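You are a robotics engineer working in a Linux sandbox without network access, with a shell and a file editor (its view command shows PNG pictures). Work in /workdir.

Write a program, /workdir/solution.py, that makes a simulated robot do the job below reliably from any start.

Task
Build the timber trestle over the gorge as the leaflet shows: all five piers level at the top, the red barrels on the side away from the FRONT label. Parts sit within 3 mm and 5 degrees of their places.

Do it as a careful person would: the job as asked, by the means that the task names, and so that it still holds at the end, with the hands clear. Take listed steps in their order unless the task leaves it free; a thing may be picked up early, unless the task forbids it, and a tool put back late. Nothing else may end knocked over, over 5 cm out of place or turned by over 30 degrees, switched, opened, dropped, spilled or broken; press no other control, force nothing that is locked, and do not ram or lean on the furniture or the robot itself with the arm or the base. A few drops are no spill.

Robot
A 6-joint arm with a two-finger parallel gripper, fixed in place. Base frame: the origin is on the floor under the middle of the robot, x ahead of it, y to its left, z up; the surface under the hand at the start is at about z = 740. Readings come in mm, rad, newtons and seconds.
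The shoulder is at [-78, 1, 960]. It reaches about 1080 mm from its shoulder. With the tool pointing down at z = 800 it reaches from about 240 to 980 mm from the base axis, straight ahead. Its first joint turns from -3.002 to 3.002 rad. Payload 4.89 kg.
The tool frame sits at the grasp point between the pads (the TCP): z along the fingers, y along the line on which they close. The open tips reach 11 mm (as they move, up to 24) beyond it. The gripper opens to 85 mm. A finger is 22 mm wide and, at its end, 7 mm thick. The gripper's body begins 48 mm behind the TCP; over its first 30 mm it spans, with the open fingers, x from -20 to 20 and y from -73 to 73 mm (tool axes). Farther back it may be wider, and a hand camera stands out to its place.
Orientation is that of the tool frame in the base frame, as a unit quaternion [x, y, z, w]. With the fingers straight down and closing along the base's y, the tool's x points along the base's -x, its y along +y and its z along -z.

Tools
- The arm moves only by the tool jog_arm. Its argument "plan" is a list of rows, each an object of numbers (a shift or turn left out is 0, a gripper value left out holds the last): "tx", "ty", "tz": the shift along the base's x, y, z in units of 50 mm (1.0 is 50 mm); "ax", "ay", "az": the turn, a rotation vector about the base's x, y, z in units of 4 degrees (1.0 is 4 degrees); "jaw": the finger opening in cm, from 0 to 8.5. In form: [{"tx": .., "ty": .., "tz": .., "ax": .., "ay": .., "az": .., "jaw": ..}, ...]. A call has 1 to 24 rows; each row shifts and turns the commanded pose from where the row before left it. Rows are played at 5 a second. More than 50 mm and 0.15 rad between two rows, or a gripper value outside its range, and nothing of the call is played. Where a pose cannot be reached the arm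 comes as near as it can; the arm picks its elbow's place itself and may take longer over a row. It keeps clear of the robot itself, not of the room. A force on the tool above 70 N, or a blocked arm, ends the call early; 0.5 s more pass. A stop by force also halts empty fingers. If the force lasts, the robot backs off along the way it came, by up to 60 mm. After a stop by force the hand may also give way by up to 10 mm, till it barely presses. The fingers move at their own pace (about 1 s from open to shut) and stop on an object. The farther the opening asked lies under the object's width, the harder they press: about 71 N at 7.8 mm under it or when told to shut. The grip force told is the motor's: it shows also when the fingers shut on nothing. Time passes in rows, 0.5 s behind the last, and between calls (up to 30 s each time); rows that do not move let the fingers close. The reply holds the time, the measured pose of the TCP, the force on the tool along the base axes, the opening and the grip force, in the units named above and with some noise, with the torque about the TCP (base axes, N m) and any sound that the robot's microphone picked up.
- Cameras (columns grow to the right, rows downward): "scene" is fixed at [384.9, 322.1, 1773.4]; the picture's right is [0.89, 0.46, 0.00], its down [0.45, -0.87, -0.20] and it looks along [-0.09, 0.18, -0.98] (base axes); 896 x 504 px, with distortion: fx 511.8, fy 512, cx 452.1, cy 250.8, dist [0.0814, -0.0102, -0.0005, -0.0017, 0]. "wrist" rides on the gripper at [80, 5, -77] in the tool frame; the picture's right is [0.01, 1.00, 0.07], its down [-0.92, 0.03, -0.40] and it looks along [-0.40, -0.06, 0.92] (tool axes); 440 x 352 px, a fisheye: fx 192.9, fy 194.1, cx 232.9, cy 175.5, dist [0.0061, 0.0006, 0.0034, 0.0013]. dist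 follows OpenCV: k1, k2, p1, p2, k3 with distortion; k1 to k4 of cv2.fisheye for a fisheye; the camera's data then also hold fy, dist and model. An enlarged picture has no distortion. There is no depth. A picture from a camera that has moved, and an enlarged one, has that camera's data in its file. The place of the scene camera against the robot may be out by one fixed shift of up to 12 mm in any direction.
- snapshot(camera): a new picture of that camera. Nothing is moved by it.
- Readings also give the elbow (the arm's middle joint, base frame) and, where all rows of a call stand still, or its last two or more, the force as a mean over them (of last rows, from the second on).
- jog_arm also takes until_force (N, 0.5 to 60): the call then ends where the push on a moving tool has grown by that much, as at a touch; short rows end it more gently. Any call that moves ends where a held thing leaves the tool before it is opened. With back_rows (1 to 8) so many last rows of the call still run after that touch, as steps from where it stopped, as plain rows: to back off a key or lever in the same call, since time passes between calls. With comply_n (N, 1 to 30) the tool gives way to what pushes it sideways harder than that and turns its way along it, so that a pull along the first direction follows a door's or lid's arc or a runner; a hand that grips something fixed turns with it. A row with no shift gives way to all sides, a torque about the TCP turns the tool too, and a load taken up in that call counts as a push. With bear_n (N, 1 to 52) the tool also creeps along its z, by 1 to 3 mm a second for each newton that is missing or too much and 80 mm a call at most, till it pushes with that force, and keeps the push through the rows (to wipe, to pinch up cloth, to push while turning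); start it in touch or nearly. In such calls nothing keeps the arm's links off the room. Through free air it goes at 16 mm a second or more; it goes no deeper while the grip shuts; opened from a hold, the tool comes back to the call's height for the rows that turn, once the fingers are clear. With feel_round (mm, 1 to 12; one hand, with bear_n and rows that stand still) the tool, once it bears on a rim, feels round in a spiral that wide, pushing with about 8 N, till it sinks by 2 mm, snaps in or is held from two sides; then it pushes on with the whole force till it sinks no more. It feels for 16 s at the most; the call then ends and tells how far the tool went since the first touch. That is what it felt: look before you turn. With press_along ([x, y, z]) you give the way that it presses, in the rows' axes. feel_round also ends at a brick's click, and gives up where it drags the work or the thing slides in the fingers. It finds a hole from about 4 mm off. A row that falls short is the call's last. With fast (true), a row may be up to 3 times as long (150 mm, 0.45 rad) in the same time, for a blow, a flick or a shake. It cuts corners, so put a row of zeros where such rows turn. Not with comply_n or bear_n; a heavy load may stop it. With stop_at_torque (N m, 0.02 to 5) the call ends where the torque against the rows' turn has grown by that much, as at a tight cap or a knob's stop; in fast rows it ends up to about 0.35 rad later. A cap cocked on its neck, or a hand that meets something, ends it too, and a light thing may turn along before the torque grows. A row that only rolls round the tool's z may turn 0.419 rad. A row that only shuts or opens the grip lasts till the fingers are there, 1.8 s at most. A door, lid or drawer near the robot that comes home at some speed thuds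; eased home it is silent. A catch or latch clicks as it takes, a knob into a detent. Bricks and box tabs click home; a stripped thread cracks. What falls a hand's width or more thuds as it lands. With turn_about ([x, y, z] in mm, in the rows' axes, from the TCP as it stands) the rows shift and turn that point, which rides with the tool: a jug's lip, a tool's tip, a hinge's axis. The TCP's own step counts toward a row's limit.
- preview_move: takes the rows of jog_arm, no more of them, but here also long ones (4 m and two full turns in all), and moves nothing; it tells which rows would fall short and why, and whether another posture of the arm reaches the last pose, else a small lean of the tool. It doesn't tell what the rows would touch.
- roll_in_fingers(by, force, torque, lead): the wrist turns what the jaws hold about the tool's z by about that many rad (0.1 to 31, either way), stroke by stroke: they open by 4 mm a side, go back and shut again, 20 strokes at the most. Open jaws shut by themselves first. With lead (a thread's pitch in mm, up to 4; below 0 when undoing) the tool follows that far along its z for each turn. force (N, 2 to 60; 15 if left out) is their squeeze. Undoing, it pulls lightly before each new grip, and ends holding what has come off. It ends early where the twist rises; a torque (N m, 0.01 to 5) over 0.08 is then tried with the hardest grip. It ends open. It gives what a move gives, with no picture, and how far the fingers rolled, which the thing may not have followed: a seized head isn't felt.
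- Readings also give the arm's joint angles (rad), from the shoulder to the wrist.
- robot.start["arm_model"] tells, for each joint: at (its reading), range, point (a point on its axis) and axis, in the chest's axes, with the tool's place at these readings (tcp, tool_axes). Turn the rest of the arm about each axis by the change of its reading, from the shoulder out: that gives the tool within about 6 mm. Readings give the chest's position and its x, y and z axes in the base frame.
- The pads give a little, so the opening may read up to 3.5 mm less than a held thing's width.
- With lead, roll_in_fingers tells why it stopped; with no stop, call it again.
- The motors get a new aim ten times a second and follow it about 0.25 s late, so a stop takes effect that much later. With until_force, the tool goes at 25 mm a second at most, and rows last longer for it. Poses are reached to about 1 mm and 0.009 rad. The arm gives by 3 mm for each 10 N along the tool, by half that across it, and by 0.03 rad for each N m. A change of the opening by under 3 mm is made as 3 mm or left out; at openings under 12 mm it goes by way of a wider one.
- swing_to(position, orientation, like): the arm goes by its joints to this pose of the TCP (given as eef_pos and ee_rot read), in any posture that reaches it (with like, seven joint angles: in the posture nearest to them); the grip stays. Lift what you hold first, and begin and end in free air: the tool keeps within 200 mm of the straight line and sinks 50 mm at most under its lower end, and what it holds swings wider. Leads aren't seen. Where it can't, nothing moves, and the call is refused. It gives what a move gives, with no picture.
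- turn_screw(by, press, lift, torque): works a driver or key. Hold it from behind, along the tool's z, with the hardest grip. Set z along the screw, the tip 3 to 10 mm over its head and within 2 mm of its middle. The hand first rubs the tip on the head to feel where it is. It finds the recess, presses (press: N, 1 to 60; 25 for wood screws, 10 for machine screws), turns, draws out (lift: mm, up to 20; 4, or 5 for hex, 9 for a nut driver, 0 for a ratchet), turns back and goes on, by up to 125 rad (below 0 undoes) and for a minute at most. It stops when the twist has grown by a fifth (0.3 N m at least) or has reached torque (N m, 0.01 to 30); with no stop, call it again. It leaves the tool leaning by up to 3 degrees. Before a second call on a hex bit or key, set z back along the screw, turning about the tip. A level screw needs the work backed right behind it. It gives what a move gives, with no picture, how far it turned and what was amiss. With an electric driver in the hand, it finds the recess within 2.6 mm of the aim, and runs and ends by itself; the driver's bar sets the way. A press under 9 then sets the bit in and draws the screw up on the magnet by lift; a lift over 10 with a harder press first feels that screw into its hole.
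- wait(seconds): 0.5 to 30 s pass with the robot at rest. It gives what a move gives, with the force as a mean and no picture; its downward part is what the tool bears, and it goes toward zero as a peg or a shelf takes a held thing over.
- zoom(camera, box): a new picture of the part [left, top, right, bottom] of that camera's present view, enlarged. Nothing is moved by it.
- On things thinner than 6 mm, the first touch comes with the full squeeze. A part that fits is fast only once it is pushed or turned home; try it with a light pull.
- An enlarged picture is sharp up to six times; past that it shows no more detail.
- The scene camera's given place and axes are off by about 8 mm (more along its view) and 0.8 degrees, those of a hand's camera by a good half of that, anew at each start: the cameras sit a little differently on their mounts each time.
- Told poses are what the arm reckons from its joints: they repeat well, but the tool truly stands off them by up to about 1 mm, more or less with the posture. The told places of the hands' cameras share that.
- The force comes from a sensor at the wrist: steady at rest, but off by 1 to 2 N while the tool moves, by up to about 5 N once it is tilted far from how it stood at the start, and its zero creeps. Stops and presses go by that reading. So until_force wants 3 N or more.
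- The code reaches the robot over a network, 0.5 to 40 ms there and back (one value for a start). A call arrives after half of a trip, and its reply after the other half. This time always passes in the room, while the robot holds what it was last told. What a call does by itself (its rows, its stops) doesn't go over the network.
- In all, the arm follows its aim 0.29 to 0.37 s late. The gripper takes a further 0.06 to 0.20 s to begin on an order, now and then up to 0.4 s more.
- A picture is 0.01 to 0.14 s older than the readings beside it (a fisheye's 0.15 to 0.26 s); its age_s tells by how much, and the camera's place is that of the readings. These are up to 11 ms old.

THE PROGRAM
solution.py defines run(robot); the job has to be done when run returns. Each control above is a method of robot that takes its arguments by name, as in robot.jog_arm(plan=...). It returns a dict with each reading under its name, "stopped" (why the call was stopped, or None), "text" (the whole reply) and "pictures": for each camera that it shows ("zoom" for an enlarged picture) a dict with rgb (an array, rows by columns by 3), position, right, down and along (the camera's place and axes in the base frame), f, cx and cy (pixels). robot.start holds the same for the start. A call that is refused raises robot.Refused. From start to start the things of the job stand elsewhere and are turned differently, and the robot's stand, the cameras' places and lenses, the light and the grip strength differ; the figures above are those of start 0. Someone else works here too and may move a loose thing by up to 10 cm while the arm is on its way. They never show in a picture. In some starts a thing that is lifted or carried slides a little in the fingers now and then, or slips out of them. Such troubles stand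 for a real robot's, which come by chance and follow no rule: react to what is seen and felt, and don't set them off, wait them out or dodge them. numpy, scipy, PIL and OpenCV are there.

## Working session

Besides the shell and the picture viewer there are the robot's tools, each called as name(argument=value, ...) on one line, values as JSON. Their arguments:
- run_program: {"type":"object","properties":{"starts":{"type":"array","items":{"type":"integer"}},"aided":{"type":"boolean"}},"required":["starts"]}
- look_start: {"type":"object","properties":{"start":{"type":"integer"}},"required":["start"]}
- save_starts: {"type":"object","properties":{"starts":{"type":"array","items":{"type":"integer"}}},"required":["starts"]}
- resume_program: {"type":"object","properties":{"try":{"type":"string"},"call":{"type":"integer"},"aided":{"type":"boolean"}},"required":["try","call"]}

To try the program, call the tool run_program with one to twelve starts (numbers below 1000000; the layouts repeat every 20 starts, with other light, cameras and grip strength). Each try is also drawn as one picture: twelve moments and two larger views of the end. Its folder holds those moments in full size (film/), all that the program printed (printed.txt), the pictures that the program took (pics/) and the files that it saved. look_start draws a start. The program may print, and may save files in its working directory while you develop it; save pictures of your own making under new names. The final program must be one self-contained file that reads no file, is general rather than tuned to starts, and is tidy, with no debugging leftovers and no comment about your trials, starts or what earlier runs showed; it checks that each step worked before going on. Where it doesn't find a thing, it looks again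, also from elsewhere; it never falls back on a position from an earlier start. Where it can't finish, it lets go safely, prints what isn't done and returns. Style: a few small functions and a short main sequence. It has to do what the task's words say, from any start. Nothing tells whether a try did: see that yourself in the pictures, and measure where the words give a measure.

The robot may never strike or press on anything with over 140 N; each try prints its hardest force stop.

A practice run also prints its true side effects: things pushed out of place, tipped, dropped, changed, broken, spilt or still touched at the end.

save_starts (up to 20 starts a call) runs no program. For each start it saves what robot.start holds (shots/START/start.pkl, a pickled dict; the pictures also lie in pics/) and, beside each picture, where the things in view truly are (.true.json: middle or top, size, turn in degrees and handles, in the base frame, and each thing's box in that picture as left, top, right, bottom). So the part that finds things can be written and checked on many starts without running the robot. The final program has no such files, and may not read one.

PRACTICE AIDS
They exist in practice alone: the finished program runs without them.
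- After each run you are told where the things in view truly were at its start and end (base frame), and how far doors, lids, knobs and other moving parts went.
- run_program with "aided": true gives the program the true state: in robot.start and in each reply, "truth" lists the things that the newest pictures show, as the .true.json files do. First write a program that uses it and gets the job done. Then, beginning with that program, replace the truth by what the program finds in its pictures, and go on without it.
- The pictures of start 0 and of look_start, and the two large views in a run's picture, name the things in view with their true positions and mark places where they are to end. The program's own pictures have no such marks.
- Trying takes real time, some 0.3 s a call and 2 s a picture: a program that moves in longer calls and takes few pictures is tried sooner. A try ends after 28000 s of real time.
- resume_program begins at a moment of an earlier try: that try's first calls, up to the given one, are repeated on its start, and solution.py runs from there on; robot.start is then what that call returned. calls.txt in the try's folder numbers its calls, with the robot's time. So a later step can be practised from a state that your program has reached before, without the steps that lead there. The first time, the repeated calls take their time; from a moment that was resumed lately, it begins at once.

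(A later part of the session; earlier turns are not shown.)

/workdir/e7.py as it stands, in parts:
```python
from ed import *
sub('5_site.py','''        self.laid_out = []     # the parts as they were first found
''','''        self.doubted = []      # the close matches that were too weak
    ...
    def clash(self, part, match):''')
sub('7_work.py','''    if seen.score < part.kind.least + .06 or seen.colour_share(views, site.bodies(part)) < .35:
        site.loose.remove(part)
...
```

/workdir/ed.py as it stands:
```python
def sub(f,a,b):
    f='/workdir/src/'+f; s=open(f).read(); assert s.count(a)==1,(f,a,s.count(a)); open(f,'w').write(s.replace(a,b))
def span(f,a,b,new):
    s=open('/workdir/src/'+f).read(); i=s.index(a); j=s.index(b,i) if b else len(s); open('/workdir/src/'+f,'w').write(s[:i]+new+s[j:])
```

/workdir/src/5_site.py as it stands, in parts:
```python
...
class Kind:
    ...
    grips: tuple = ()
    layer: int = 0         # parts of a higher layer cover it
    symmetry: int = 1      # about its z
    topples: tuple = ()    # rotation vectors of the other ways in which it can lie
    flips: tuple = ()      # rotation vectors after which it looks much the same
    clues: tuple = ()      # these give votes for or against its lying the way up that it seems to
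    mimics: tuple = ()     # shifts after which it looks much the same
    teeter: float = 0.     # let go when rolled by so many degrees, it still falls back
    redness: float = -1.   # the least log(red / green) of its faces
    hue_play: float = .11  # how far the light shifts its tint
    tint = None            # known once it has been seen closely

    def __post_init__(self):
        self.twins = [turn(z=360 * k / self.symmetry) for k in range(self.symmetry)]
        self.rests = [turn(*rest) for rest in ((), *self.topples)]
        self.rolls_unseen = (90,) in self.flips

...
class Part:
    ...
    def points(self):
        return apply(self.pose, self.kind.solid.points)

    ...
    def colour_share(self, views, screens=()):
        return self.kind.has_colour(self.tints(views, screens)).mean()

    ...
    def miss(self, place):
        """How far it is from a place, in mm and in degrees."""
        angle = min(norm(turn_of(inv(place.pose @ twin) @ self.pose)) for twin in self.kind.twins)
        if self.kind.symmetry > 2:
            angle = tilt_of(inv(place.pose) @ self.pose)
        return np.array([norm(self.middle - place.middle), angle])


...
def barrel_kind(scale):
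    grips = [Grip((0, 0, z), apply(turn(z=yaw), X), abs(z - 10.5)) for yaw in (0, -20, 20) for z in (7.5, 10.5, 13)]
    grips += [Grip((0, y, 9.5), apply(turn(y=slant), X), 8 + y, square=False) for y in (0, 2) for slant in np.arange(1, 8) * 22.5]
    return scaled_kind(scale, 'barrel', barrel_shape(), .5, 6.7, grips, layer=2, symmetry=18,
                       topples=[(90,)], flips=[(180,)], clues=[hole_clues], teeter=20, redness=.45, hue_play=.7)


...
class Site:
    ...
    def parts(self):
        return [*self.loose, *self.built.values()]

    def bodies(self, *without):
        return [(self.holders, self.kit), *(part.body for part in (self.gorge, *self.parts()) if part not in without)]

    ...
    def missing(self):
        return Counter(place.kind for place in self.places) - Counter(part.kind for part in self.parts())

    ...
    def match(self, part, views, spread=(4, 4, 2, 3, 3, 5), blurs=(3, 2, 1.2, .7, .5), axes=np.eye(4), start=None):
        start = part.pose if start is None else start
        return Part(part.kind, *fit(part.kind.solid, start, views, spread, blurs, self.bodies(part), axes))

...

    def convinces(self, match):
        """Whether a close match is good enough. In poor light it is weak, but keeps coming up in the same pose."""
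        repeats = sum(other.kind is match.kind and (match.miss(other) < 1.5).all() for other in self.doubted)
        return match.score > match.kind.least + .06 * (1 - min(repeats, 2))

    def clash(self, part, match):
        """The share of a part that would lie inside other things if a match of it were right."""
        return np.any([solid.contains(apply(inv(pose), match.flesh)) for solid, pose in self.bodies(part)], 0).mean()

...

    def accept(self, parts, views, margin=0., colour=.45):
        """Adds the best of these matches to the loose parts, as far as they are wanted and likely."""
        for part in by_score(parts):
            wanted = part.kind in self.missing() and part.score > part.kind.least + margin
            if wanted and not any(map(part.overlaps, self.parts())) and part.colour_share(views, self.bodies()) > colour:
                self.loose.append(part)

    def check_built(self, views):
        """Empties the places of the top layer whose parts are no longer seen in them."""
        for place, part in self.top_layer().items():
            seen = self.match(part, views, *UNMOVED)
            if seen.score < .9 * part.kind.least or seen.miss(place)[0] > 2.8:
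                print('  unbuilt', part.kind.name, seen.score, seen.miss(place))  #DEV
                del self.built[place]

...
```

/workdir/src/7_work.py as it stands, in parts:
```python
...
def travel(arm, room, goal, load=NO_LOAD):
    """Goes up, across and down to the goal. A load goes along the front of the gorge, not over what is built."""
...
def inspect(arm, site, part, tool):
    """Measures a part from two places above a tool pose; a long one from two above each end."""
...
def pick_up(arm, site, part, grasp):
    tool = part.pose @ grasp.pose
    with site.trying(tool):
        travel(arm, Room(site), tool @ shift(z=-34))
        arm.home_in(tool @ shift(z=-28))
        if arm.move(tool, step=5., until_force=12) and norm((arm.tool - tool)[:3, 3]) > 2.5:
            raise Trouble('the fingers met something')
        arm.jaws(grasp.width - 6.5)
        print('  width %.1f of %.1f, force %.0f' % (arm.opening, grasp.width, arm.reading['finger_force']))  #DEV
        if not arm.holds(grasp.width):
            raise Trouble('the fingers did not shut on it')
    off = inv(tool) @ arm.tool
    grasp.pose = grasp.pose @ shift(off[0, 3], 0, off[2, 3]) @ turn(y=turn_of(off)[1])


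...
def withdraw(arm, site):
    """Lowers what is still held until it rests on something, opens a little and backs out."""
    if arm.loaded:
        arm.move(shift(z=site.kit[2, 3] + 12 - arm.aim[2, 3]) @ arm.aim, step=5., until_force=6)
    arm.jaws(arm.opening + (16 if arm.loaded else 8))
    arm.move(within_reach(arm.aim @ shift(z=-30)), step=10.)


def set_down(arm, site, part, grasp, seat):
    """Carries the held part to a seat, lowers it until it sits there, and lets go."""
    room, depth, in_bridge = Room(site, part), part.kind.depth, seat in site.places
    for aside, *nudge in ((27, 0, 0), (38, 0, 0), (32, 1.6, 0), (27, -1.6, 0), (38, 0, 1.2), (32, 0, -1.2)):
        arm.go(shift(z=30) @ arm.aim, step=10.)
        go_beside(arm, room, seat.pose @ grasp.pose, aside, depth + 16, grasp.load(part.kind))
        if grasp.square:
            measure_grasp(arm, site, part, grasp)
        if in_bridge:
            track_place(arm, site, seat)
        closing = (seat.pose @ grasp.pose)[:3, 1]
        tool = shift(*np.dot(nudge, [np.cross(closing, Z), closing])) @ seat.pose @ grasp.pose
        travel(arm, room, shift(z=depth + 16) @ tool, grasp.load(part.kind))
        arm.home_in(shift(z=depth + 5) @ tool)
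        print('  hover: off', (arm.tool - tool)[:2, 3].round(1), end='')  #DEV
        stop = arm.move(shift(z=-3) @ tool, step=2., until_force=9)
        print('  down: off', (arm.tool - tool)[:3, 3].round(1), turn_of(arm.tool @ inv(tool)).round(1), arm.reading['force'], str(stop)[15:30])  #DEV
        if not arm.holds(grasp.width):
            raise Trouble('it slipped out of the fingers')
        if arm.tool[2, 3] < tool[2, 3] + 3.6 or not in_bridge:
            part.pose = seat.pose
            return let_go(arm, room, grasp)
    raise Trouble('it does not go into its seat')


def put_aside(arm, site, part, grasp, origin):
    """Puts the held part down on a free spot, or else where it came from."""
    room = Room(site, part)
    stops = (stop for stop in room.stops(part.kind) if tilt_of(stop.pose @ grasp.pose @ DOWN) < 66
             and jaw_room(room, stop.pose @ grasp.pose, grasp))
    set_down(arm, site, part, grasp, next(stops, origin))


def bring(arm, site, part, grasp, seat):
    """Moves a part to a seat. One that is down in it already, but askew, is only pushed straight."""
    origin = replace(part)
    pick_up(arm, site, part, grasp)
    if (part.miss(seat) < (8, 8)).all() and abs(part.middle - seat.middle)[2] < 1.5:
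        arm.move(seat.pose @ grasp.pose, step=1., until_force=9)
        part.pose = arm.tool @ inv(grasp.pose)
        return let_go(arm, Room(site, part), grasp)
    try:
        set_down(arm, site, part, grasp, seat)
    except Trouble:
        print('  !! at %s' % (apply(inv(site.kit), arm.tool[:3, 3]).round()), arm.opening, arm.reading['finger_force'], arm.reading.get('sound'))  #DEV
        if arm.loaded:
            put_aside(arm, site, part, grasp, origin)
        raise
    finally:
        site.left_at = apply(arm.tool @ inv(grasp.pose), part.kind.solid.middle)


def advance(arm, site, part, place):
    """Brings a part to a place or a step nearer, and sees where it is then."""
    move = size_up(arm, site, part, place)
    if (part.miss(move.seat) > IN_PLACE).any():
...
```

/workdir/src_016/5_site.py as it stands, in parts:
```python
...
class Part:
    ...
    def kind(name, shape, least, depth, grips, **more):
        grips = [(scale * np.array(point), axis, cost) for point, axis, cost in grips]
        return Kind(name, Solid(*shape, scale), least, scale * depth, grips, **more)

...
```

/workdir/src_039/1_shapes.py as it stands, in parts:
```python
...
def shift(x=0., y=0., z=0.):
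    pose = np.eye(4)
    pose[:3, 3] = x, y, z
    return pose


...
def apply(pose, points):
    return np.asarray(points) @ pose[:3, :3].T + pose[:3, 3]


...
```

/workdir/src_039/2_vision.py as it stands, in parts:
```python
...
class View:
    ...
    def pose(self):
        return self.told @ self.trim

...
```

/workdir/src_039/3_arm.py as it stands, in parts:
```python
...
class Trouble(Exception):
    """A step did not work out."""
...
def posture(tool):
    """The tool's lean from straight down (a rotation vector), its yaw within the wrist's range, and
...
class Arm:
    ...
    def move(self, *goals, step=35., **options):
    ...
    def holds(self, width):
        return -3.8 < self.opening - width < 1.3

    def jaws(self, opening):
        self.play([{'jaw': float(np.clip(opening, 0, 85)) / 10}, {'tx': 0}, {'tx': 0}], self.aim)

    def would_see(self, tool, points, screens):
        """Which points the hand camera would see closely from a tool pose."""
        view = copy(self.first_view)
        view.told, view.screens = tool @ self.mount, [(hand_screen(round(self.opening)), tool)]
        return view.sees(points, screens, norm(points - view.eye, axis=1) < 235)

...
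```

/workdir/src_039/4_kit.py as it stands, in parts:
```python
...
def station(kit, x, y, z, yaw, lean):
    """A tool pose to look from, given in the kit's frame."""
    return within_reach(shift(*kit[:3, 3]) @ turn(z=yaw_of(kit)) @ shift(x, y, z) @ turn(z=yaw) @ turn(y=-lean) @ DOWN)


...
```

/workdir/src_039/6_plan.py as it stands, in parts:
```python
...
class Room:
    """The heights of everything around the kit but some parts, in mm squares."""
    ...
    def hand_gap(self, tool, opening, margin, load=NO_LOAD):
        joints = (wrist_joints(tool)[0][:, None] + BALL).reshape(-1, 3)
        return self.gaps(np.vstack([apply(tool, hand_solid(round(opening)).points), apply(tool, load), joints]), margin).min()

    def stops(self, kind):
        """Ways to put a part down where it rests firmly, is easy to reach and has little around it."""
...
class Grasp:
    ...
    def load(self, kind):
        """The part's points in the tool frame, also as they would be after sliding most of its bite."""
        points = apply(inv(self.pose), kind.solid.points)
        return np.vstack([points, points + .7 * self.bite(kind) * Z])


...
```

```bash
cd /workdir && cat > t46.py <<'E'
import re,glob,pickle
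for f in sorted(glob.glob('runs/039*/printed.txt')+glob.glob('runs/040*/printed.txt')):
    t=open(f).read(); row=[]
    for m in re.finditer(r'\[(\d+)\] inspect[^\n]*\n(?:  settle[^\n]*\n)*  width ([\d.]+) of ([\d.]+), force (\d+)',t):
        row.append('%.0f:%s'%(float(m[3]),m[4]))
        last=m
    D=pickle.load(open(f[:-11]+'n%03d.pkl'%int(last[1]),'rb'))
    print(f[14:16],' '.join(row),'open',D['views'][0]['opening'],'asked',float(last[3])+14, re.findall(r'!! at \[.*\] ([\d.]+ [\d.]+)',t))
E
python3 t46.py
```

```text
60 8:51 55:29 25:29 8:50 8:50 8:49 8:50 10:28 10:35 54:28 54:29 14:28 14:28 open 28 asked 27.6 []
63 8:93 57:88 57:89 8:92 8:93 8:93 8:93 10:54 10:51 56:88 56:88 14:66 14:56 open 28 asked 28.1 []
64 8:42 55:25 55:25 8:42 8:41 8:42 8:42 10:29 10:24 54:24 54:24 14:23 14:24 open 28 asked 27.5 []
65 8:90 56:49 25:49 8:89 8:90 8:90 8:90 10:53 10:51 55:16 55:51 55:50 14:45 14:44 14:48 14:48 open 28 asked 27.8 ['8.4 64.8', '8.4 12.4']
66 8:30 56:23 56:23 8:29 8:30 8:30 8:30 10:21 10:21 56:23 56:23 14:18 14:18 open 28 asked 27.9 []
67 7:23 54:19 54:18 7:24 7:24 7:24 7:24 9:18 9:17 53:19 53:18 13:18 13:18 open 27 asked 27.2 []
68 8:67 56:38 25:39 8:68 8:68 8:68 8:68 10:40 10:38 55:38 55:38 14:36 14:38 open 28 asked 27.7 []
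70 8:19 57:19 57:20 8:20 8:20 8:20 8:19 10:10 10:14 56:19 56:20 14:20 14:20 open 28 asked 28.0 []
71 8:26 56:26 25:26 8:26 8:25 8:26 8:26 10:14 10:13 55:20 55:22 14:18 14:18 open 28 asked 27.9 []
73 8:26 24:18 55:17 8:26 8:26 8:26 8:26 9:18 9:19 54:18 54:17 14:19 14:20 open 27 asked 27.5 []
74 8:40 57:24 57:24 8:41 8:41 8:41 8:41 8:40 10:28 10:28 56:24 56:24 14:23 14:22 open 28 asked 27.9 ['0.0 32.6']
75 7:65 54:62 54:62 7:64 7:65 7:64 7:65 9:38 9:38 53:62 53:63 53:63 13:65 13:65 open 27 asked 27.2 ['46.0 0.2']
76 8:34 55:20 55:20 8:33 8:33 8:33 8:32 10:23 10:22 54:19 54:20 14:19 14:18 open 28 asked 27.5 []
77 8:31 26:20 57:19 57:19 8:32 8:32 8:32 8:32 10:21 10:21 56:19 56:18 14:19 14:19 open 28 asked 28.2 []
78 8:94 56:54 56:53 8:94 8:93 8:94 8:94 10:55 11:55 10:61 12:53 12:53 10:62 55:53 55:52 14:50 14:49 open 28 asked 27.8 ['1.5 0.2', '11.7 53.9']
79 8:22 55:21 25:21 8:22 8:22 8:22 8:22 10:11 10:11 54:21 54:21 14:22 14:13 open 27 asked 27.6 []
80 8:79 55:75 55:76 55:61 8:79 8:79 8:79 8:79 10:59 11:52 10:59 54:67 54:66 14:48 14:47 open 28 asked 27.6 ['48.3 0.7']
81 8:54 57:42 57:42 57:41 57:42 8:54 8:54 8:54 8:54 10:38 10:38 56:33 56:32 14:32 14:31 14:32 open 28 asked 28.1 ['57.2 32.7', '8.8 16.4']
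82 8:75 25:43 56:42 8:74 8:75 8:75 8:75 10:44 10:51 55:43 55:42 14:38 14:42 open 28 asked 27.7 []
88 8:41 56:40 56:41 8:41 8:41 8:41 8:41 10:23 10:26 55:40 55:1 55:40 14:31 14:31 14:41 14:40 14:29 open 28 asked 27.7 ['10.0 16.9', '6.8 0.2']
89 7:22 24:20 54:20 7:21 7:21 7:21 7:20 9:11 9:14 53:21 53:21 13:21 13:13 open 27 asked 27.3 []
92 7:38 54:22 24:24 7:38 7:38 7:38 7:37 9:27 9:28 9:27 53:26 53:23 13:22 13:21 open 28 asked 27.3 []
```

```bash
cd /workdir && cat > solution.py <<'E'
import numpy as np, cv2
UNDER = 3.5
def run(robot):
    r = robot.jog_arm(plan=[{'jaw': (13.8 - UNDER) / 10}, {'tx': 0}, {'tx': 0}]); print(r['gripper_width'], r['finger_force'])
    r = robot.jog_arm(plan=[{'tz': .2}] * 16 + [{'tx': 0}]); print(r['gripper_width'], r['finger_force'])
    for k in range(80):
        s = (-1) ** (k + 1)
        r = robot.jog_arm(plan=[{'tx': .5 * s, 'az': s}] * 8 + [{'tz': -.5 * s}] * 3 + [{'tx': 0}])
        if r['gripper_width'] < 13 or r['stopped']: break
    print(k, r['gripper_width'], r['finger_force'], r['stopped'], r['eef_pos'])
E
```

```text
(no output)
```

resume_program(try="039_start65", call=572)

```text
start 65: the program ran to its end; ended at 739 s after 4 calls; force stops 0; side effects: trestle barrel1 is still touched; picture: runs/043_start65/film.png
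truly, at the start (base frame, mm): shortest timber pier middle [668.0, 482.0, 777.0], turned 172.0 degrees; medium timber pier middle [87.0, 573.0, 791.0], turned -8.0 degrees; tallest timber pier middle [143.0, 558.0, 800.0], turned 172.0 degrees; tall timber pier middle [612.0, 496.0, 797.0], turned -8.0 degrees; short timber pier middle [29.0, 575.0, 783.0], turned 172.0 degrees; stone abutment middle [-16.0, 412.0, 779.0], turned -43.0 degrees; long stringer middle [596.0, 268.0, 752.0], turned -7.0 degrees; track deck middle [82.0, 471.0, 762.0], turned 172.0 degrees; red water barrel middle [36.0, 423.0, 765.0], turned -32.0 degrees; stone abutment middle [768.0, 373.0, 770.0], turned 178.0 degrees; long stringer middle [352.0, 379.0, 761.0], turned -7.0 degrees; track deck middle [627.0, 377.0, 762.0], turned 171.0 degrees; red water barrel middle [671.0, 321.0, 765.0], turned 117.0 degrees
truly, at the end (base frame, mm): shortest timber pier middle [270.0, 540.0, 833.0], turned 172.0 degrees; medium timber pier middle [325.0, 539.0, 824.0], turned -8.0 degrees; tallest timber pier middle [377.0, 524.0, 810.0], turned 172.0 degrees; tall timber pier middle [432.0, 522.0, 818.0], turned -8.0 degrees; short timber pier middle [484.0, 509.0, 827.0], turned 172.0 degrees; stone abutment middle [538.0, 501.0, 842.0], turned -8.0 degrees; long stringer middle [375.0, 509.0, 856.0], turned -8.0 degrees; track deck middle [294.0, 536.0, 863.0], turned 172.0 degrees; red water barrel middle [330.0, 578.0, 862.0], turned -31.0 degrees; stone abutment middle [217.0, 548.0, 842.0], turned 171.0 degrees; long stringer middle [380.0, 540.0, 856.0], turned -8.0 degrees; track deck middle [461.0, 512.0, 863.0], turned 172.0 degrees; red water barrel middle [640.0, 323.0, 1041.0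], turned 65.0 degrees; trestle kit board middle [369.0, 467.0, 755.0], turned -8.0 degrees; plaster gorge middle [377.0, 524.0, 790.0], turned -8.0 degrees
14.0 21.5
14.0 21.7
1 9.9 0.2 stopped in row 7: the held thing left the tool; the commanded pose is now the measured one [640.4, 320.7, 1018.8]
```

```bash
cd /workdir && sed -i 's/^UNDER = .*/UNDER = 2.5/' solution.py
```

```text
(no output)
```

resume_program(try="039_start65", call=572)

```text
start 65: the program ran to its end; ended at 836 s after 36 calls; force stops 0; side effects: none; picture: runs/044_start65/film.png
truly, at the start (base frame, mm): shortest timber pier middle [668.0, 482.0, 777.0], turned 172.0 degrees; medium timber pier middle [87.0, 573.0, 791.0], turned -8.0 degrees; tallest timber pier middle [143.0, 558.0, 800.0], turned 172.0 degrees; tall timber pier middle [612.0, 496.0, 797.0], turned -8.0 degrees; short timber pier middle [29.0, 575.0, 783.0], turned 172.0 degrees; stone abutment middle [-16.0, 412.0, 779.0], turned -43.0 degrees; long stringer middle [596.0, 268.0, 752.0], turned -7.0 degrees; track deck middle [82.0, 471.0, 762.0], turned 172.0 degrees; red water barrel middle [36.0, 423.0, 765.0], turned -32.0 degrees; stone abutment middle [768.0, 373.0, 770.0], turned 178.0 degrees; long stringer middle [352.0, 379.0, 761.0], turned -7.0 degrees; track deck middle [627.0, 377.0, 762.0], turned 171.0 degrees; red water barrel middle [671.0, 321.0, 765.0], turned 117.0 degrees
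truly, at the end (base frame, mm): shortest timber pier middle [270.0, 540.0, 833.0], turned 172.0 degrees; medium timber pier middle [325.0, 539.0, 824.0], turned -8.0 degrees; tallest timber pier middle [377.0, 524.0, 810.0], turned 172.0 degrees; tall timber pier middle [432.0, 522.0, 818.0], turned -8.0 degrees; short timber pier middle [484.0, 509.0, 827.0], turned 172.0 degrees; stone abutment middle [538.0, 501.0, 842.0], turned -8.0 degrees; long stringer middle [375.0, 509.0, 856.0], turned -8.0 degrees; track deck middle [294.0, 536.0, 863.0], turned 172.0 degrees; red water barrel middle [330.0, 578.0, 862.0], turned -31.0 degrees; stone abutment middle [217.0, 548.0, 842.0], turned 171.0 degrees; long stringer middle [380.0, 540.0, 856.0], turned -8.0 degrees; track deck middle [461.0, 512.0, 863.0], turned 172.0 degrees; red water barrel middle [593.0, 348.0, 762.0], turned 135.0 degrees; trestle kit board middle [369.0, 467.0, 755.0], turned -8.0 degrees; plaster gorge middle [377.0, 524.0, 790.0], turned -8.0 degrees
14.0 14.5
14.0 14.7
33 10.8 0.0 stopped in row 6: the held thing left the tool; the commanded pose is now the measured one [609.2, 320.4, 1018.9]
```

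```bash
cd /workdir && cp -r src src_040 && cat > e8.py <<'E'
from ed import *
sub('3_arm.py','''        return -3.8 < self.opening - width < 1.3
''','''        return self.loaded and -3.8 < self.opening - width < 1.3
''')
sub('3_arm.py','''    def would_see(self''','''    def grip(self, width, enough):
        """Shuts lightly on a thing of this width, and then hard unless the force is enough already."""
        self.jaws(width - 2.8)
        if self.reading['finger_force'] < enough:
            self.jaws(width - 6.5)

    def would_see(self''')
sub('5_site.py','''    redness: float = -1.''','''    force: float = 100.    # enough to hold it, in N
    redness: float = -1.''')
sub('5_site.py',"clues=[hole_clues], teeter=20, redness","clues=[hole_clues], teeter=20, force=11, redness")
sub('7_work.py',"        arm.jaws(grasp.width - 6.5)\n","        arm.grip(grasp.width, part.kind.force)\n")
sub('7_work.py','''def bring(arm''','''def empty_hand(arm, site, part, grasp):
    """A small part that has left the pads may lie higher up on the fingers, so they open low over a free spot."""
    room = Room(site, part)
    x, y, _ = apply(inv(site.kit), next(room.stops(part.kind), part).middle)
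    travel(arm, room, station(site.kit, x, y, 55, 90, 0))
    arm.move(shift(z=-28) @ arm.aim, step=5., until_force=6)
    arm.jaws(grasp.width + 3)


def bring(arm''')
sub('7_work.py','''part.kind.solid.middle)


def advance''','''part.kind.solid.middle)
        if not arm.loaded and arm.opening < grasp.width and part.kind.solid.radius < 15:
            empty_hand(arm, site, part, grasp)


def advance''')
sub('7_work.py','''        if arm.loaded:
            put_aside(''','''        if arm.loaded:
            site.failures.append(seat.pose @ grasp.pose)
            put_aside(''')
sub('7_work.py','''        travel(arm, room, shift(z=depth + 16) @ tool, grasp''','''        if in_bridge and min(*posture(tool)[2:], room.hand_gap(tool, grasp.width, 0) - 2) < -4:
            raise Trouble('it has slid so that the hand cannot seat it')
        travel(arm, room, shift(z=depth + 16) @ tool, grasp''')
span('5_site.py','    def convinces(self','    def clash(self','''    def doubts(self, match, within):
        return sum(other.kind is match.kind and (match.miss(other) < within).all() for other in self.doubted)

    def convinces(self, match):
        """Whether a close match is good enough. In poor light it is weak, but keeps coming up in the same pose."""
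        return match.score > match.kind.least + .06 * (1 - min(self.doubts(match, 1.5), 2))

''')
span('5_site.py','    def accept(self','    def check_built(self','''    def has_room(self, part):
        return part.points[:, 2].min() > self.kit[2, 3] + self.table - 6 and not any(map(part.overlaps, self.parts()))

    def accept(self, parts, views, margin=0., colour=.45):
        """Adds the best of these matches to the loose parts, as far as they are wanted and likely."""
        for part in sorted(parts, key=lambda part: .06 * self.doubts(part, 12) - part.score):
            wanted = part.kind in self.missing() and part.score > part.kind.least + margin
            if wanted and self.has_room(part) and part.colour_share(views, self.bodies()) > colour:
                self.loose.append(part)

''')
E
cat ed.py; python3 e8.py && ./opt.sh "" && grep -n -A6 "def doubts\|def has_room" src/5_site.py | head -40; grep -c "def clash\|def check_built" src/5_site.py
```

```text
def sub(f,a,b):
    f='/workdir/src/'+f; s=open(f).read(); assert s.count(a)==1,(f,a,s.count(a)); open(f,'w').write(s.replace(a,b))
def span(f,a,b,new):
    s=open('/workdir/src/'+f).read(); i=s.index(a); j=s.index(b,i) if b else len(s); open('/workdir/src/'+f,'w').write(s[:i]+new+s[j:])
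1756 solution.py
299:    def doubts(self, match, within):
300-        return sum(other.kind is match.kind and (match.miss(other) < within).all() for other in self.doubted)
301-
302-    def convinces(self, match):
303-        """Whether a close match is good enough. In poor light it is weak, but keeps coming up in the same pose."""
304-        return match.score > match.kind.least + .06 * (1 - min(self.doubts(match, 1.5), 2))
305-
--
387:    def has_room(self, part):
388-        return part.points[:, 2].min() > self.kit[2, 3] + self.table - 6 and not any(map(part.overlaps, self.parts()))
389-
390-    def accept(self, parts, views, margin=0., colour=.45):
391-        """Adds the best of these matches to the loose parts, as far as they are wanted and likely."""
392-        for part in sorted(parts, key=lambda part: .06 * self.doubts(part, 12) - part.score):
393-            wanted = part.kind in self.missing() and part.score > part.kind.least + margin
2
```

run_program(starts=[65,76,81,68,83,84,85,86,87,90,98,99])

```text
start 65: the program ran to its end; ended at 777 s after 619 calls; force stops 0; side effects: none; picture: runs/045_start65/film.png
truly, at the start (base frame, mm): shortest timber pier middle [668.0, 482.0, 777.0], turned 172.0 degrees; medium timber pier middle [87.0, 573.0, 791.0], turned -8.0 degrees; tallest timber pier middle [143.0, 558.0, 800.0], turned 172.0 degrees; tall timber pier middle [612.0, 496.0, 797.0], turned -8.0 degrees; short timber pier middle [29.0, 575.0, 783.0], turned 172.0 degrees; stone abutment middle [-16.0, 412.0, 779.0], turned -43.0 degrees; long stringer middle [596.0, 268.0, 752.0], turned -7.0 degrees; track deck middle [82.0, 471.0, 762.0], turned 172.0 degrees; red water barrel middle [36.0, 423.0, 765.0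], turned -32.0 degrees; stone abutment middle [768.0, 373.0, 770.0], turned 178.0 degrees; long stringer middle [352.0, 379.0, 761.0], turned -7.0 degrees; track deck middle [627.0, 377.0, 762.0], turned 171.0 degrees; red water barrel middle [671.0, 321.0, 765.0], turned 117.0 degrees
truly, at the end (base frame, mm): shortest timber pier middle [271.0, 540.0, 833.0], turned 172.0 degrees; medium timber pier middle [325.0, 539.0, 824.0], turned -8.0 degrees; tallest timber pier middle [377.0, 524.0, 810.0], turned 172.0 degrees; tall timber pier middle [432.0, 522.0, 818.0], turned -8.0 degrees; short timber pier middle [484.0, 509.0, 827.0], turned 172.0 degrees; stone abutment middle [538.0, 501.0, 842.0], turned -8.0 degrees; long stringer middle [376.0, 509.0, 856.0], turned -8.0 degrees; track deck middle [461.0, 512.0, 863.0], turned 172.0 degrees; red water barrel middle [330.0, 577.0, 862.0], turned -30.0 degrees; stone abutment middle [217.0, 548.0, 842.0], turned 172.0 degrees; long stringer middle [380.0, 539.0, 856.0], turned 172.0 degrees; track deck middle [294.0, 536.0, 863.0], turned 172.0 degrees; red water barrel middle [438.0, 561.0, 862.0], turned 116.0 degrees
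                                                                                                                                                                                                                                                                                                                                                                                                                                                                                                                                                                                                                                                                                                                                                                                                                                                                                                                                                                                                                                                                                                                                                                                                                                                                                                                                                                                                                                                                                                                                                                                                                                                                                                                                                                                                                                                                                                                                                                                                                                                                                                                                                                                                                                                                                                                                                                                                                                                                                                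              BUILT 13 ['shortest pier: stopped in row 13: the held thing left the to @225'] t 1085

start 76: the program ran to its end; ended at 828 s after 688 calls; force stops 0; side effects: none; picture: runs/045_start76/film.png
truly, at the start (base frame, mm): shortest timber pier middle [746.0, 452.0, 776.0], turned 167.0 degrees; medium timber pier middle [185.0, 591.0, 790.0], turned -13.0 degrees; tallest timber pier middle [239.0, 572.0, 799.0], turned 167.0 degrees; tall timber pier middle [692.0, 471.0, 796.0], turned -13.0 degrees; short timber pier middle [128.0, 598.0, 782.0], turned 167.0 degrees; stone abutment middle [305.0, 377.0, 778.0], turned -177.0 degrees; long stringer middle [441.0, 415.0, 761.0], turned 169.0 degrees; track deck middle [171.0, 492.0, 762.0], turned 167.0 degrees; red water barrel middle [141.0, 436.0, 764.0], turned 158.0 degrees; stone abutment middle [819.0, 473.0, 778.0], turned -61.0 degrees; long stringer middle [611.0, 277.0, 761.0], turned 166.0 degrees; track deck middle [697.0, 342.0, 762.0], turned 164.0 degrees; red water barrel middle [714.0, 287.0, 764.0], turned 37.0 degrees; plaster gorge middle [465.0, 518.0, 790.0], turned -13.0 degrees; trestle kit board middle [452.0, 463.0, 755.0], turned -13.0 degrees
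truly, at the end (base frame, mm): shortest timber pier middle [361.0, 543.0, 831.0], turned 167.0 degrees; medium timber pier middle [415.0, 537.0, 823.0], turned -13.0 degrees; tallest timber pier middle [465.0, 519.0, 809.0], turned 167.0 degrees; tall timber pier middle [518.0, 512.0, 817.0], turned -13.0 degrees; short timber pier middle [568.0, 494.0, 826.0], turned 167.0 degrees; stone abutment middle [620.0, 482.0, 841.0], turned -13.0 degrees; long stringer middle [468.0, 533.0, 854.0], turned 167.0 degrees; track deck middle [384.0, 538.0, 861.0], turned 167.0 degrees; red water barrel middle [424.0, 574.0, 860.0], turned 157.0 degrees; stone abutment middle [310.0, 555.0, 841.0], turned 167.0 degrees; long stringer middle [462.0, 504.0, 854.0], turned 167.0 degrees; track deck middle [545.0, 500.0, 861.0], turned 167.0 degrees; red water barrel middle [527.0, 550.0, 860.0], turned 36.0 degrees
                                                                                                                                                                                                                                                                                                                                                                                                                                                                                                                                                                                                                                                                                                                                                                                                                                                                                                                                                                                                                                                                                                                                                                                                                                                                                                                                                                                                                                                                                                                                         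                                                                                                                                                                                                                                                                                                                                                                                                                                                                                                                                                                                                                                                                                                                                                                                                                                                                                                                  BUILT 13 ['deck: stopped in row 24: the held thing left the to @407', 'deck: stopped in row 10: the held thing left the to @513'] t 1158

start 81: the program ran to its end; ended at 1015 s after 831 calls; force stops 0; side effects: none; picture: runs/045_start81/film.png
truly, at the start (base frame, mm): shortest timber pier middle [651.0, 634.0, 763.0], turned 170.0 degrees; medium timber pier middle [60.0, 748.0, 778.0], turned -10.0 degrees; tallest timber pier middle [117.0, 731.0, 787.0], turned 170.0 degrees; tall timber pier middle [593.0, 651.0, 784.0], turned -10.0 degrees; short timber pier middle [0.0, 752.0, 769.0], turned 170.0 degrees; stone abutment middle [-55.0, 852.0, 745.0], turned -178.0 degrees; long stringer middle [136.0, 491.0, 739.0], turned 169.0 degrees; track deck middle [33.0, 644.0, 748.0], turned 155.0 degrees; red water barrel middle [18.0, 571.0, 751.0], turned 105.0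 degrees; stone abutment middle [613.0, 428.0, 765.0], turned -109.0 degrees; long stringer middle [325.0, 553.0, 747.0], turned -12.0 degrees; track deck middle [624.0, 541.0, 748.0], turned 18.0 degrees; red water barrel middle [604.0, 482.0, 751.0], turned 147.0 degrees; trestle kit board middle [344.0, 629.0, 741.0], turned -10.0 degrees; plaster gorge middle [355.0, 688.0, 777.0], turned -10.0 degrees
truly, at the end (base frame, mm): shortest timber pier middle [246.0, 707.0, 821.0], turned 170.0 degrees; medium timber pier middle [301.0, 704.0, 811.0], turned -10.0 degrees; tallest timber pier middle [355.0, 688.0, 797.0], turned 170.0 degrees; tall timber pier middle [410.0, 684.0, 806.0], turned -10.0 degrees; short timber pier middle [463.0, 668.0, 815.0], turned 170.0 degrees; stone abutment middle [518.0, 658.0, 830.0], turned -10.0 degrees; long stringer middle [353.0, 672.0, 844.0], turned -10.0 degrees; track deck middle [440.0, 672.0, 852.0], turned -10.0 degrees; red water barrel middle [309.0, 743.0, 850.0], turned 104.0 degrees; stone abutment middle [191.0, 717.0, 830.0], turned 170.0 degrees; long stringer middle [358.0, 703.0, 844.0], turned -10.0 degrees; track deck middle [272.0, 703.0, 852.0], turned -11.0 degrees; red water barrel middle [417.0, 724.0, 850.0], turned 149.0 degrees
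                                                                                                                                                                                                                                                                                                                                                                                                                                                                                                                                                                                                                                                                                                                                                                                                                                                                                                                                                                                                                                                                                                                                                                                                                                                                                                                                                                                                                                                                                                                                                                                                                                                                                                                                                                                                                                                                                                                                                                                                                                                                                                                                                                                                                                                                                                                                                                                                                                                                          BUILT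 13 ['abutment: it is not where it was @175', 'stringer: stopped in row 5: the held thing left the too @415'] t 1308

start 68: the program ran to its end; ended at 830 s after 658 calls; force stops 0; side effects: none; picture: runs/045_start68/film.png
truly, at the start (base frame, mm): shortest timber pier middle [591.0, 608.0, 773.0], turned 173.0 degrees; medium timber pier middle [10.0, 683.0, 787.0], turned -7.0 degrees; tallest timber pier middle [67.0, 670.0, 796.0], turned 173.0 degrees; tall timber pier middle [535.0, 621.0, 793.0], turned -7.0 degrees; short timber pier middle [-48.0, 683.0, 779.0], turned 173.0 degrees; stone abutment middle [57.0, 507.0, 775.0], turned -44.0 degrees; long stringer middle [270.0, 553.0, 757.0], turned 168.0 degrees; track deck middle [-94.0, 760.0, 750.0], turned 85.0 degrees; red water barrel middle [-28.0, 541.0, 761.0], turned 63.0 degrees; stone abutment middle [655.0, 449.0, 775.0], turned -52.0 degrees; long stringer middle [295.0, 485.0, 757.0], turned -18.0 degrees; track deck middle [677.0, 599.0, 758.0], turned -121.0 degrees; red water barrel middle [587.0, 488.0, 761.0], turned -177.0 degrees
truly, at the end (base frame, mm): shortest timber pier middle [194.0, 655.0, 828.0], turned 174.0 degrees; medium timber pier middle [248.0, 656.0, 820.0], turned -7.0 degrees; tallest timber pier middle [301.0, 643.0, 805.0], turned 173.0 degrees; tall timber pier middle [355.0, 642.0, 814.0], turned -7.0 degrees; short timber pier middle [408.0, 630.0, 823.0], turned 173.0 degrees; stone abutment middle [140.0, 661.0, 838.0], turned 173.0 degrees; long stringer middle [299.0, 628.0, 851.0], turned -7.0 degrees; track deck middle [384.0, 634.0, 859.0], turned -7.0 degrees; red water barrel middle [253.0, 694.0, 858.0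], turned 64.0 degrees; stone abutment middle [461.0, 624.0, 838.0], turned -7.0 degrees; long stringer middle [303.0, 658.0, 851.0], turned 173.0 degrees; track deck middle [218.0, 653.0, 859.0], turned 173.0 degrees; red water barrel middle [359.0, 682.0, 858.0], turned -174.0 degrees
                                                                                                                                                                                                                                                                                                                                                                                                                                                                                                                                                                                                                                                                                                                                                                                                                                                                                                                                                                                                                                                                                                                                                                                                                                                                                                                                                                                                                                                                                                                                                                                                                                                                                                                                                                                                                                                                                                                                                                                                                                                                                                                                                                                                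                                                                                                                                                                                                                                                                                                BUILT 13 ['abutment: it is not where it was @152', 'tall pier: it is not where it was @260'] t 1095

start 83: the program ran to its end; ended at 708 s after 565 calls; force stops 0; side effects: none; picture: runs/045_start83/film.png
truly, at the start (base frame, mm): shortest timber pier middle [537.0, 728.0, 765.0], turned -178.0 degrees; medium timber pier middle [-63.0, 714.0, 780.0], turned 2.0 degrees; tallest timber pier middle [-4.0, 709.0, 789.0], turned -178.0 degrees; tall timber pier middle [478.0, 732.0, 786.0], turned 2.0 degrees; short timber pier middle [-122.0, 705.0, 771.0], turned -178.0 degrees; stone abutment middle [200.0, 535.0, 767.0], turned 71.0 degrees; long stringer middle [236.0, 604.0, 749.0], turned -175.0 degrees; track deck middle [-163.0, 536.0, 748.0], turned 76.0 degrees; red water barrel middle [-78.0, 546.0, 753.0], turned 125.0 degrees; stone abutment middle [416.0, 530.0, 767.0], turned 66.0 degrees; long stringer middle [242.0, 572.0, 749.0], turned -178.0 degrees; track deck middle [616.0, 679.0, 750.0], turned 57.0 degrees; red water barrel middle [500.0, 643.0, 753.0], turned -70.0 degrees; plaster gorge middle [237.0, 718.0, 779.0], turned 2.0 degrees; trestle kit board middle [239.0, 659.0, 743.0], turned 2.0 degrees
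truly, at the end (base frame, mm): shortest timber pier middle [127.0, 714.0, 822.0], turned -178.0 degrees; medium timber pier middle [182.0, 723.0, 813.0], turned 2.0 degrees; tallest timber pier middle [237.0, 718.0, 799.0], turned -178.0 degrees; tall timber pier middle [292.0, 726.0, 807.0], turned 2.0 degrees; short timber pier middle [347.0, 722.0, 816.0], turned -178.0 degrees; stone abutment middle [72.0, 712.0, 832.0], turned -178.0 degrees; long stringer middle [238.0, 702.0, 846.0], turned -178.0 degrees; track deck middle [323.0, 721.0, 853.0], turned 2.0 degrees; red water barrel middle [180.0, 762.0, 852.0], turned 123.0 degrees; stone abutment middle [403.0, 723.0, 832.0], turned 2.0 degrees; long stringer middle [237.0, 734.0, 846.0], turned 2.0 degrees; track deck middle [151.0, 715.0, 853.0], turned 2.0 degrees; red water barrel middle [291.0, 766.0, 852.0], turned -71.0 degrees
                                                                                                                                                                                                                                                                                                                                                                                                                                                                                                                                                                                                                                                                                                                                                                                                                                                                                                                                                                                                                                                                                                                                                                                                                                                                                                                                                                                                                                                                                                                                                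                                                                                                                                                                                                                                                                                                                                                                                                                                                                                                                                                                                                                                                                                                                                                                                                                                                                                                                                                                                                                                 BUILT 13 [] t 1047

start 84: the program ran to its end; ended at 976 s after 776 calls; force stops 0; side effects: none; picture: runs/045_start84/film.png
truly, at the start (base frame, mm): shortest timber pier middle [666.0, 599.0, 775.0], turned 173.0 degrees; medium timber pier middle [93.0, 677.0, 789.0], turned -7.0 degrees; tallest timber pier middle [149.0, 663.0, 798.0], turned 173.0 degrees; tall timber pier middle [610.0, 611.0, 795.0], turned -7.0 degrees; short timber pier middle [36.0, 677.0, 781.0], turned 173.0 degrees; stone abutment middle [44.0, 477.0, 777.0], turned -94.0 degrees; long stringer middle [458.0, 538.0, 760.0], turned 0.0 degrees; track deck middle [97.0, 559.0, 761.0], turned -27.0 degrees; red water barrel middle [46.0, 501.0, 763.0], turned -104.0 degrees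; stone abutment middle [761.0, 497.0, 774.0], turned -133.0 degrees; long stringer middle [573.0, 394.0, 758.0], turned 2.0 degrees; track deck middle [769.0, 580.0, 759.0], turned 0.0 degrees; red water barrel middle [651.0, 461.0, 763.0], turned -134.0 degrees; plaster gorge middle [379.0, 634.0, 789.0], turned -7.0 degrees; trestle kit board middle [372.0, 578.0, 754.0], turned -7.0 degrees; trestle leaflet middle [404.0, 894.0, 878.0], turned -6.0 degrees
truly, at the end (base frame, mm): shortest timber pier middle [274.0, 648.0, 830.0], turned 173.0 degrees; medium timber pier middle [327.0, 648.0, 822.0], turned -7.0 degrees; tallest timber pier middle [379.0, 635.0, 808.0], turned 173.0 degrees; tall timber pier middle [433.0, 634.0, 816.0], turned -7.0 degrees; short timber pier middle [484.0, 621.0, 825.0], turned 173.0 degrees; stone abutment middle [221.0, 655.0, 840.0], turned 173.0 degrees; long stringer middle [377.0, 620.0, 853.0], turned 173.0 degrees; track deck middle [297.0, 645.0, 860.0], turned 173.0 degrees; red water barrel middle [332.0, 686.0, 859.0], turned -115.0 degrees; stone abutment middle [537.0, 615.0, 840.0], turned -7.0 degrees; long stringer middle [381.0, 650.0, 853.0], turned -7.0 degrees; track deck middle [462.0, 624.0, 860.0], turned -7.0 degrees; red water barrel middle [438.0, 673.0, 859.0], turned 149.0 degrees
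                                                                                                                                                                                                                                                                                                                                                                                                                                                                                                                                                                                                                                                                                                                                                                                                                                                                                                                                                                                                                                                                                                                                                                                                                                                                                                                                                                                                                                                                                                                                                                                                                                                                                                                                                                                                                                                                                                                                                                                                                                                                                                                                                                                                                                                                                                                                                                                                                                                         BUILT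 13 ['barrel: it has slid so that the hand cannot seat it @508', 'barrel: stopped in row 11: the held thing left the to @611'] t 1156

start 85: the program ran to its end; ended at 865 s after 624 calls; force stops 0; side effects: none; picture: runs/045_start85/film.png
truly, at the start (base frame, mm): shortest timber pier middle [668.0, 482.0, 777.0], turned 172.0 degrees; medium timber pier middle [87.0, 573.0, 791.0], turned -8.0 degrees; tallest timber pier middle [143.0, 558.0, 800.0], turned 172.0 degrees; tall timber pier middle [612.0, 496.0, 797.0], turned -8.0 degrees; short timber pier middle [29.0, 575.0, 783.0], turned 172.0 degrees; stone abutment middle [-16.0, 412.0, 779.0], turned -43.0 degrees; long stringer middle [596.0, 268.0, 752.0], turned -7.0 degrees; track deck middle [82.0, 471.0, 762.0], turned 172.0 degrees; red water barrel middle [36.0, 423.0, 765.0], turned -32.0 degrees; stone abutment middle [768.0, 373.0, 770.0], turned 178.0 degrees; long stringer middle [352.0, 379.0, 761.0], turned -7.0 degrees; track deck middle [627.0, 377.0, 762.0], turned 171.0 degrees; red water barrel middle [671.0, 321.0, 765.0], turned 117.0 degrees; plaster gorge middle [377.0, 524.0, 790.0], turned -8.0 degrees; trestle kit board middle [369.0, 467.0, 755.0], turned -8.0 degrees
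truly, at the end (base frame, mm): shortest timber pier middle [271.0, 540.0, 833.0], turned 172.0 degrees; medium timber pier middle [325.0, 539.0, 824.0], turned -8.0 degrees; tallest timber pier middle [377.0, 524.0, 810.0], turned 172.0 degrees; tall timber pier middle [432.0, 522.0, 818.0], turned -8.0 degrees; short timber pier middle [484.0, 509.0, 827.0], turned 172.0 degrees; stone abutment middle [538.0, 501.0, 842.0], turned -8.0 degrees; long stringer middle [375.0, 509.0, 856.0], turned -8.0 degrees; track deck middle [461.0, 512.0, 863.0], turned 172.0 degrees; red water barrel middle [330.0, 577.0, 862.0], turned -31.0 degrees; stone abutment middle [217.0, 548.0, 842.0], turned 172.0 degrees; long stringer middle [380.0, 540.0, 856.0], turned -8.0 degrees; track deck middle [294.0, 537.0, 863.0], turned 172.0 degrees; red water barrel middle [438.0, 562.0, 862.0], turned 116.0 degrees
                                                                                                                                                                                                                                                                                                                                                                                                                                                                                                                                                                                                                                                                                                                                                                                                                                                                                                                                                                                                                                                                                                                                                                                                                                                                                                                                                                                                                                                                                                                                             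                                                                                                                                                                                                                                                                                                                                                                                                                                                                                                                                                                                                                                                                                                                                                                                                                                                                                                                                                                                   BUILT 13 ['short pier: the fingers did not shut on it @278'] t 1133

start 86: the program ran to its end; ended at 704 s after 571 calls; force stops 0; side effects: none; picture: runs/045_start86/film.png
truly, at the start (base frame, mm): shortest timber pier middle [392.0, 883.0, 772.0], turned -165.0 degrees; medium timber pier middle [-185.0, 736.0, 787.0], turned 15.0 degrees; tallest timber pier middle [-127.0, 744.0, 796.0], turned -165.0 degrees; tall timber pier middle [334.0, 873.0, 792.0], turned 15.0 degrees; short timber pier middle [-240.0, 714.0, 778.0], turned -165.0 degrees; stone abutment middle [-282.0, 674.0, 765.0], turned 8.0 degrees; long stringer middle [164.0, 624.0, 756.0], turned -162.0 degrees; track deck middle [-161.0, 632.0, 757.0], turned -159.0 degrees; red water barrel middle [-148.0, 584.0, 760.0], turned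 106.0 degrees; stone abutment middle [417.0, 780.0, 774.0], turned 118.0 degrees; long stringer middle [185.0, 692.0, 756.0], turned -172.0 degrees; track deck middle [541.0, 755.0, 753.0], turned -62.0 degrees; red water barrel middle [467.0, 724.0, 760.0], turned 18.0 degrees; trestle kit board middle [119.0, 749.0, 750.0], turned 15.0 degrees; plaster gorge middle [104.0, 806.0, 786.0], turned 15.0 degrees
truly, at the end (base frame, mm): shortest timber pier middle [-2.0, 778.0, 829.0], turned -165.0 degrees; medium timber pier middle [50.0, 799.0, 820.0], turned 15.0 degrees; tallest timber pier middle [104.0, 806.0, 805.0], turned -165.0 degrees; tall timber pier middle [155.0, 826.0, 814.0], turned 15.0 degrees; short timber pier middle [210.0, 835.0, 823.0], turned -165.0 degrees; stone abutment middle [263.0, 849.0, 839.0], turned 15.0 degrees; long stringer middle [101.0, 822.0, 852.0], turned -165.0 degrees; track deck middle [22.0, 784.0, 860.0], turned -165.0 degrees; red water barrel middle [40.0, 837.0, 858.0], turned 106.0 degrees; stone abutment middle [-55.0, 764.0, 839.0], turned -165.0 degrees; long stringer middle [109.0, 792.0, 852.0], turned -165.0 degrees; track deck middle [186.0, 829.0, 860.0], turned -165.0 degrees; red water barrel middle [145.0, 865.0, 858.0], turned 18.0 degrees
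                                                                                                                                                                                                                                                                                                                                                                                                                                                                                                                                                                                                                                                                                                                                                                                                                                                                                                                                                                                                                                                                                                                                                                                                                                                                                                                                                                                                                                                                                                                                                                                                                                                                                                                                                                                                                                                                                                                                                                                                                                                                                                                                                                                                                                                                                                                                                                                                                                                                                                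                                                                                  BUILT 13 [] t 998

start 87: the program ran to its end; ended at 722 s after 578 calls; force stops 0; side effects: none; picture: runs/045_start87/film.png
truly, at the start (base frame, mm): shortest timber pier middle [780.0, 580.0, 779.0], turned 167.0 degrees; medium timber pier middle [229.0, 711.0, 792.0], turned -13.0 degrees; tallest timber pier middle [282.0, 693.0, 801.0], turned 167.0 degrees; tall timber pier middle [727.0, 598.0, 798.0], turned -13.0 degrees; short timber pier middle [173.0, 717.0, 784.0], turned 167.0 degrees; stone abutment middle [190.0, 493.0, 778.0], turned 127.0 degrees; long stringer middle [495.0, 549.0, 764.0], turned -14.0 degrees; track deck middle [206.0, 605.0, 764.0], turned 153.0 degrees; red water barrel middle [160.0, 556.0, 767.0], turned 169.0 degrees; stone abutment middle [620.0, 440.0, 780.0], turned 65.0 degrees; long stringer middle [469.0, 504.0, 764.0], turned 174.0 degrees; track deck middle [853.0, 610.0, 764.0], turned -105.0 degrees; red water barrel middle [758.0, 406.0, 767.0], turned 161.0 degrees
truly, at the end (base frame, mm): shortest timber pier middle [403.0, 666.0, 832.0], turned 167.0 degrees; medium timber pier middle [455.0, 661.0, 824.0], turned -13.0 degrees; tallest timber pier middle [504.0, 643.0, 810.0], turned 167.0 degrees; tall timber pier middle [556.0, 637.0, 818.0], turned -13.0 degrees; short timber pier middle [605.0, 620.0, 827.0], turned 167.0 degrees; stone abutment middle [656.0, 609.0, 842.0], turned -13.0 degrees; long stringer middle [501.0, 629.0, 854.0], turned 167.0 degrees; track deck middle [426.0, 661.0, 862.0], turned -13.0 degrees; red water barrel middle [463.0, 697.0, 860.0], turned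 168.0 degrees; stone abutment middle [352.0, 677.0, 842.0], turned 167.0 degrees; long stringer middle [508.0, 658.0, 854.0], turned 167.0 degrees; track deck middle [583.0, 625.0, 862.0], turned -13.0 degrees; red water barrel middle [565.0, 674.0, 860.0], turned 160.0 degrees
                                                                                                                                                                                                                                                                                                                                                                                                                                                                                                                                                                                                                                                                                                                                                                                                                                                                                                                                                                                                                                                                                                                                                                                                                                                                                                                                                                                                                                                                                                                                                                                                                                                                                                                                                                                                                                                                                                                                                                                                                                                                                                                                                                                                        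                                                                                                                                                                                                                                                                                                                                                                         BUILT 13 [] t 1000

start 90: the program ran to its end; ended at 746 s after 560 calls; force stops 0; side effects: none; picture: runs/045_start90/film.png
truly, at the start (base frame, mm): shortest timber pier middle [458.0, 789.0, 773.0], turned -174.0 degrees; medium timber pier middle [-136.0, 732.0, 787.0], turned 6.0 degrees; tallest timber pier middle [-77.0, 732.0, 796.0], turned -174.0 degrees; tall timber pier middle [399.0, 789.0, 793.0], turned 6.0 degrees; short timber pier middle [-193.0, 719.0, 779.0], turned -174.0 degrees; stone abutment middle [-45.0, 601.0, 775.0], turned -76.0 degrees; long stringer middle [164.0, 655.0, 757.0], turned 6.0 degrees; track deck middle [-187.0, 567.0, 758.0], turned 96.0 degrees; red water barrel middle [-130.0, 563.0, 760.0], turned -152.0 degrees; stone abutment middle [565.0, 638.0, 775.0], turned -88.0 degrees; long stringer middle [203.0, 601.0, 757.0], turned -6.0 degrees; track deck middle [478.0, 688.0, 758.0], turned -156.0 degrees; red water barrel middle [475.0, 606.0, 760.0], turned -51.0 degrees; trestle kit board middle [168.0, 699.0, 751.0], turned 6.0 degrees; plaster gorge middle [162.0, 757.0, 787.0], turned 6.0 degrees
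truly, at the end (base frame, mm): shortest timber pier middle [53.0, 746.0, 830.0], turned -174.0 degrees; medium timber pier middle [106.0, 758.0, 821.0], turned 6.0 degrees; tallest timber pier middle [162.0, 757.0, 806.0], turned -174.0 degrees; tall timber pier middle [215.0, 769.0, 815.0], turned 6.0 degrees; short timber pier middle [270.0, 769.0, 824.0], turned -174.0 degrees; stone abutment middle [-2.0, 740.0, 839.0], turned -174.0 degrees; long stringer middle [163.0, 742.0, 853.0], turned -174.0 degrees; track deck middle [247.0, 767.0, 860.0], turned 6.0 degrees; red water barrel middle [102.0, 798.0, 859.0], turned -151.0 degrees; stone abutment middle [325.0, 775.0, 839.0], turned 6.0 degrees; long stringer middle [160.0, 773.0, 853.0], turned -174.0 degrees; track deck middle [78.0, 748.0, 860.0], turned -174.0 degrees; red water barrel middle [211.0, 809.0, 859.0], turned -48.0 degrees
                                                                                                                                                                                                                                                                                                                                                                                                                                                                                                                                                                                                                                                                                                                                                                                                                                                                                                                                                                                                                                                                                                                                                                                                                                                                                                                                                                                                                                                                                                                                           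                                                                                                                                                                                                                                                                                                                                                                                                                                                                                                                                                                                                                                                                                                                                                                                                                                                                                                                                                                                                                                      BUILT 13 [] t 1035

start 98: the program ran to its end; ended at 767 s after 605 calls; force stops 0; side effects: none; picture: runs/045_start98/film.png
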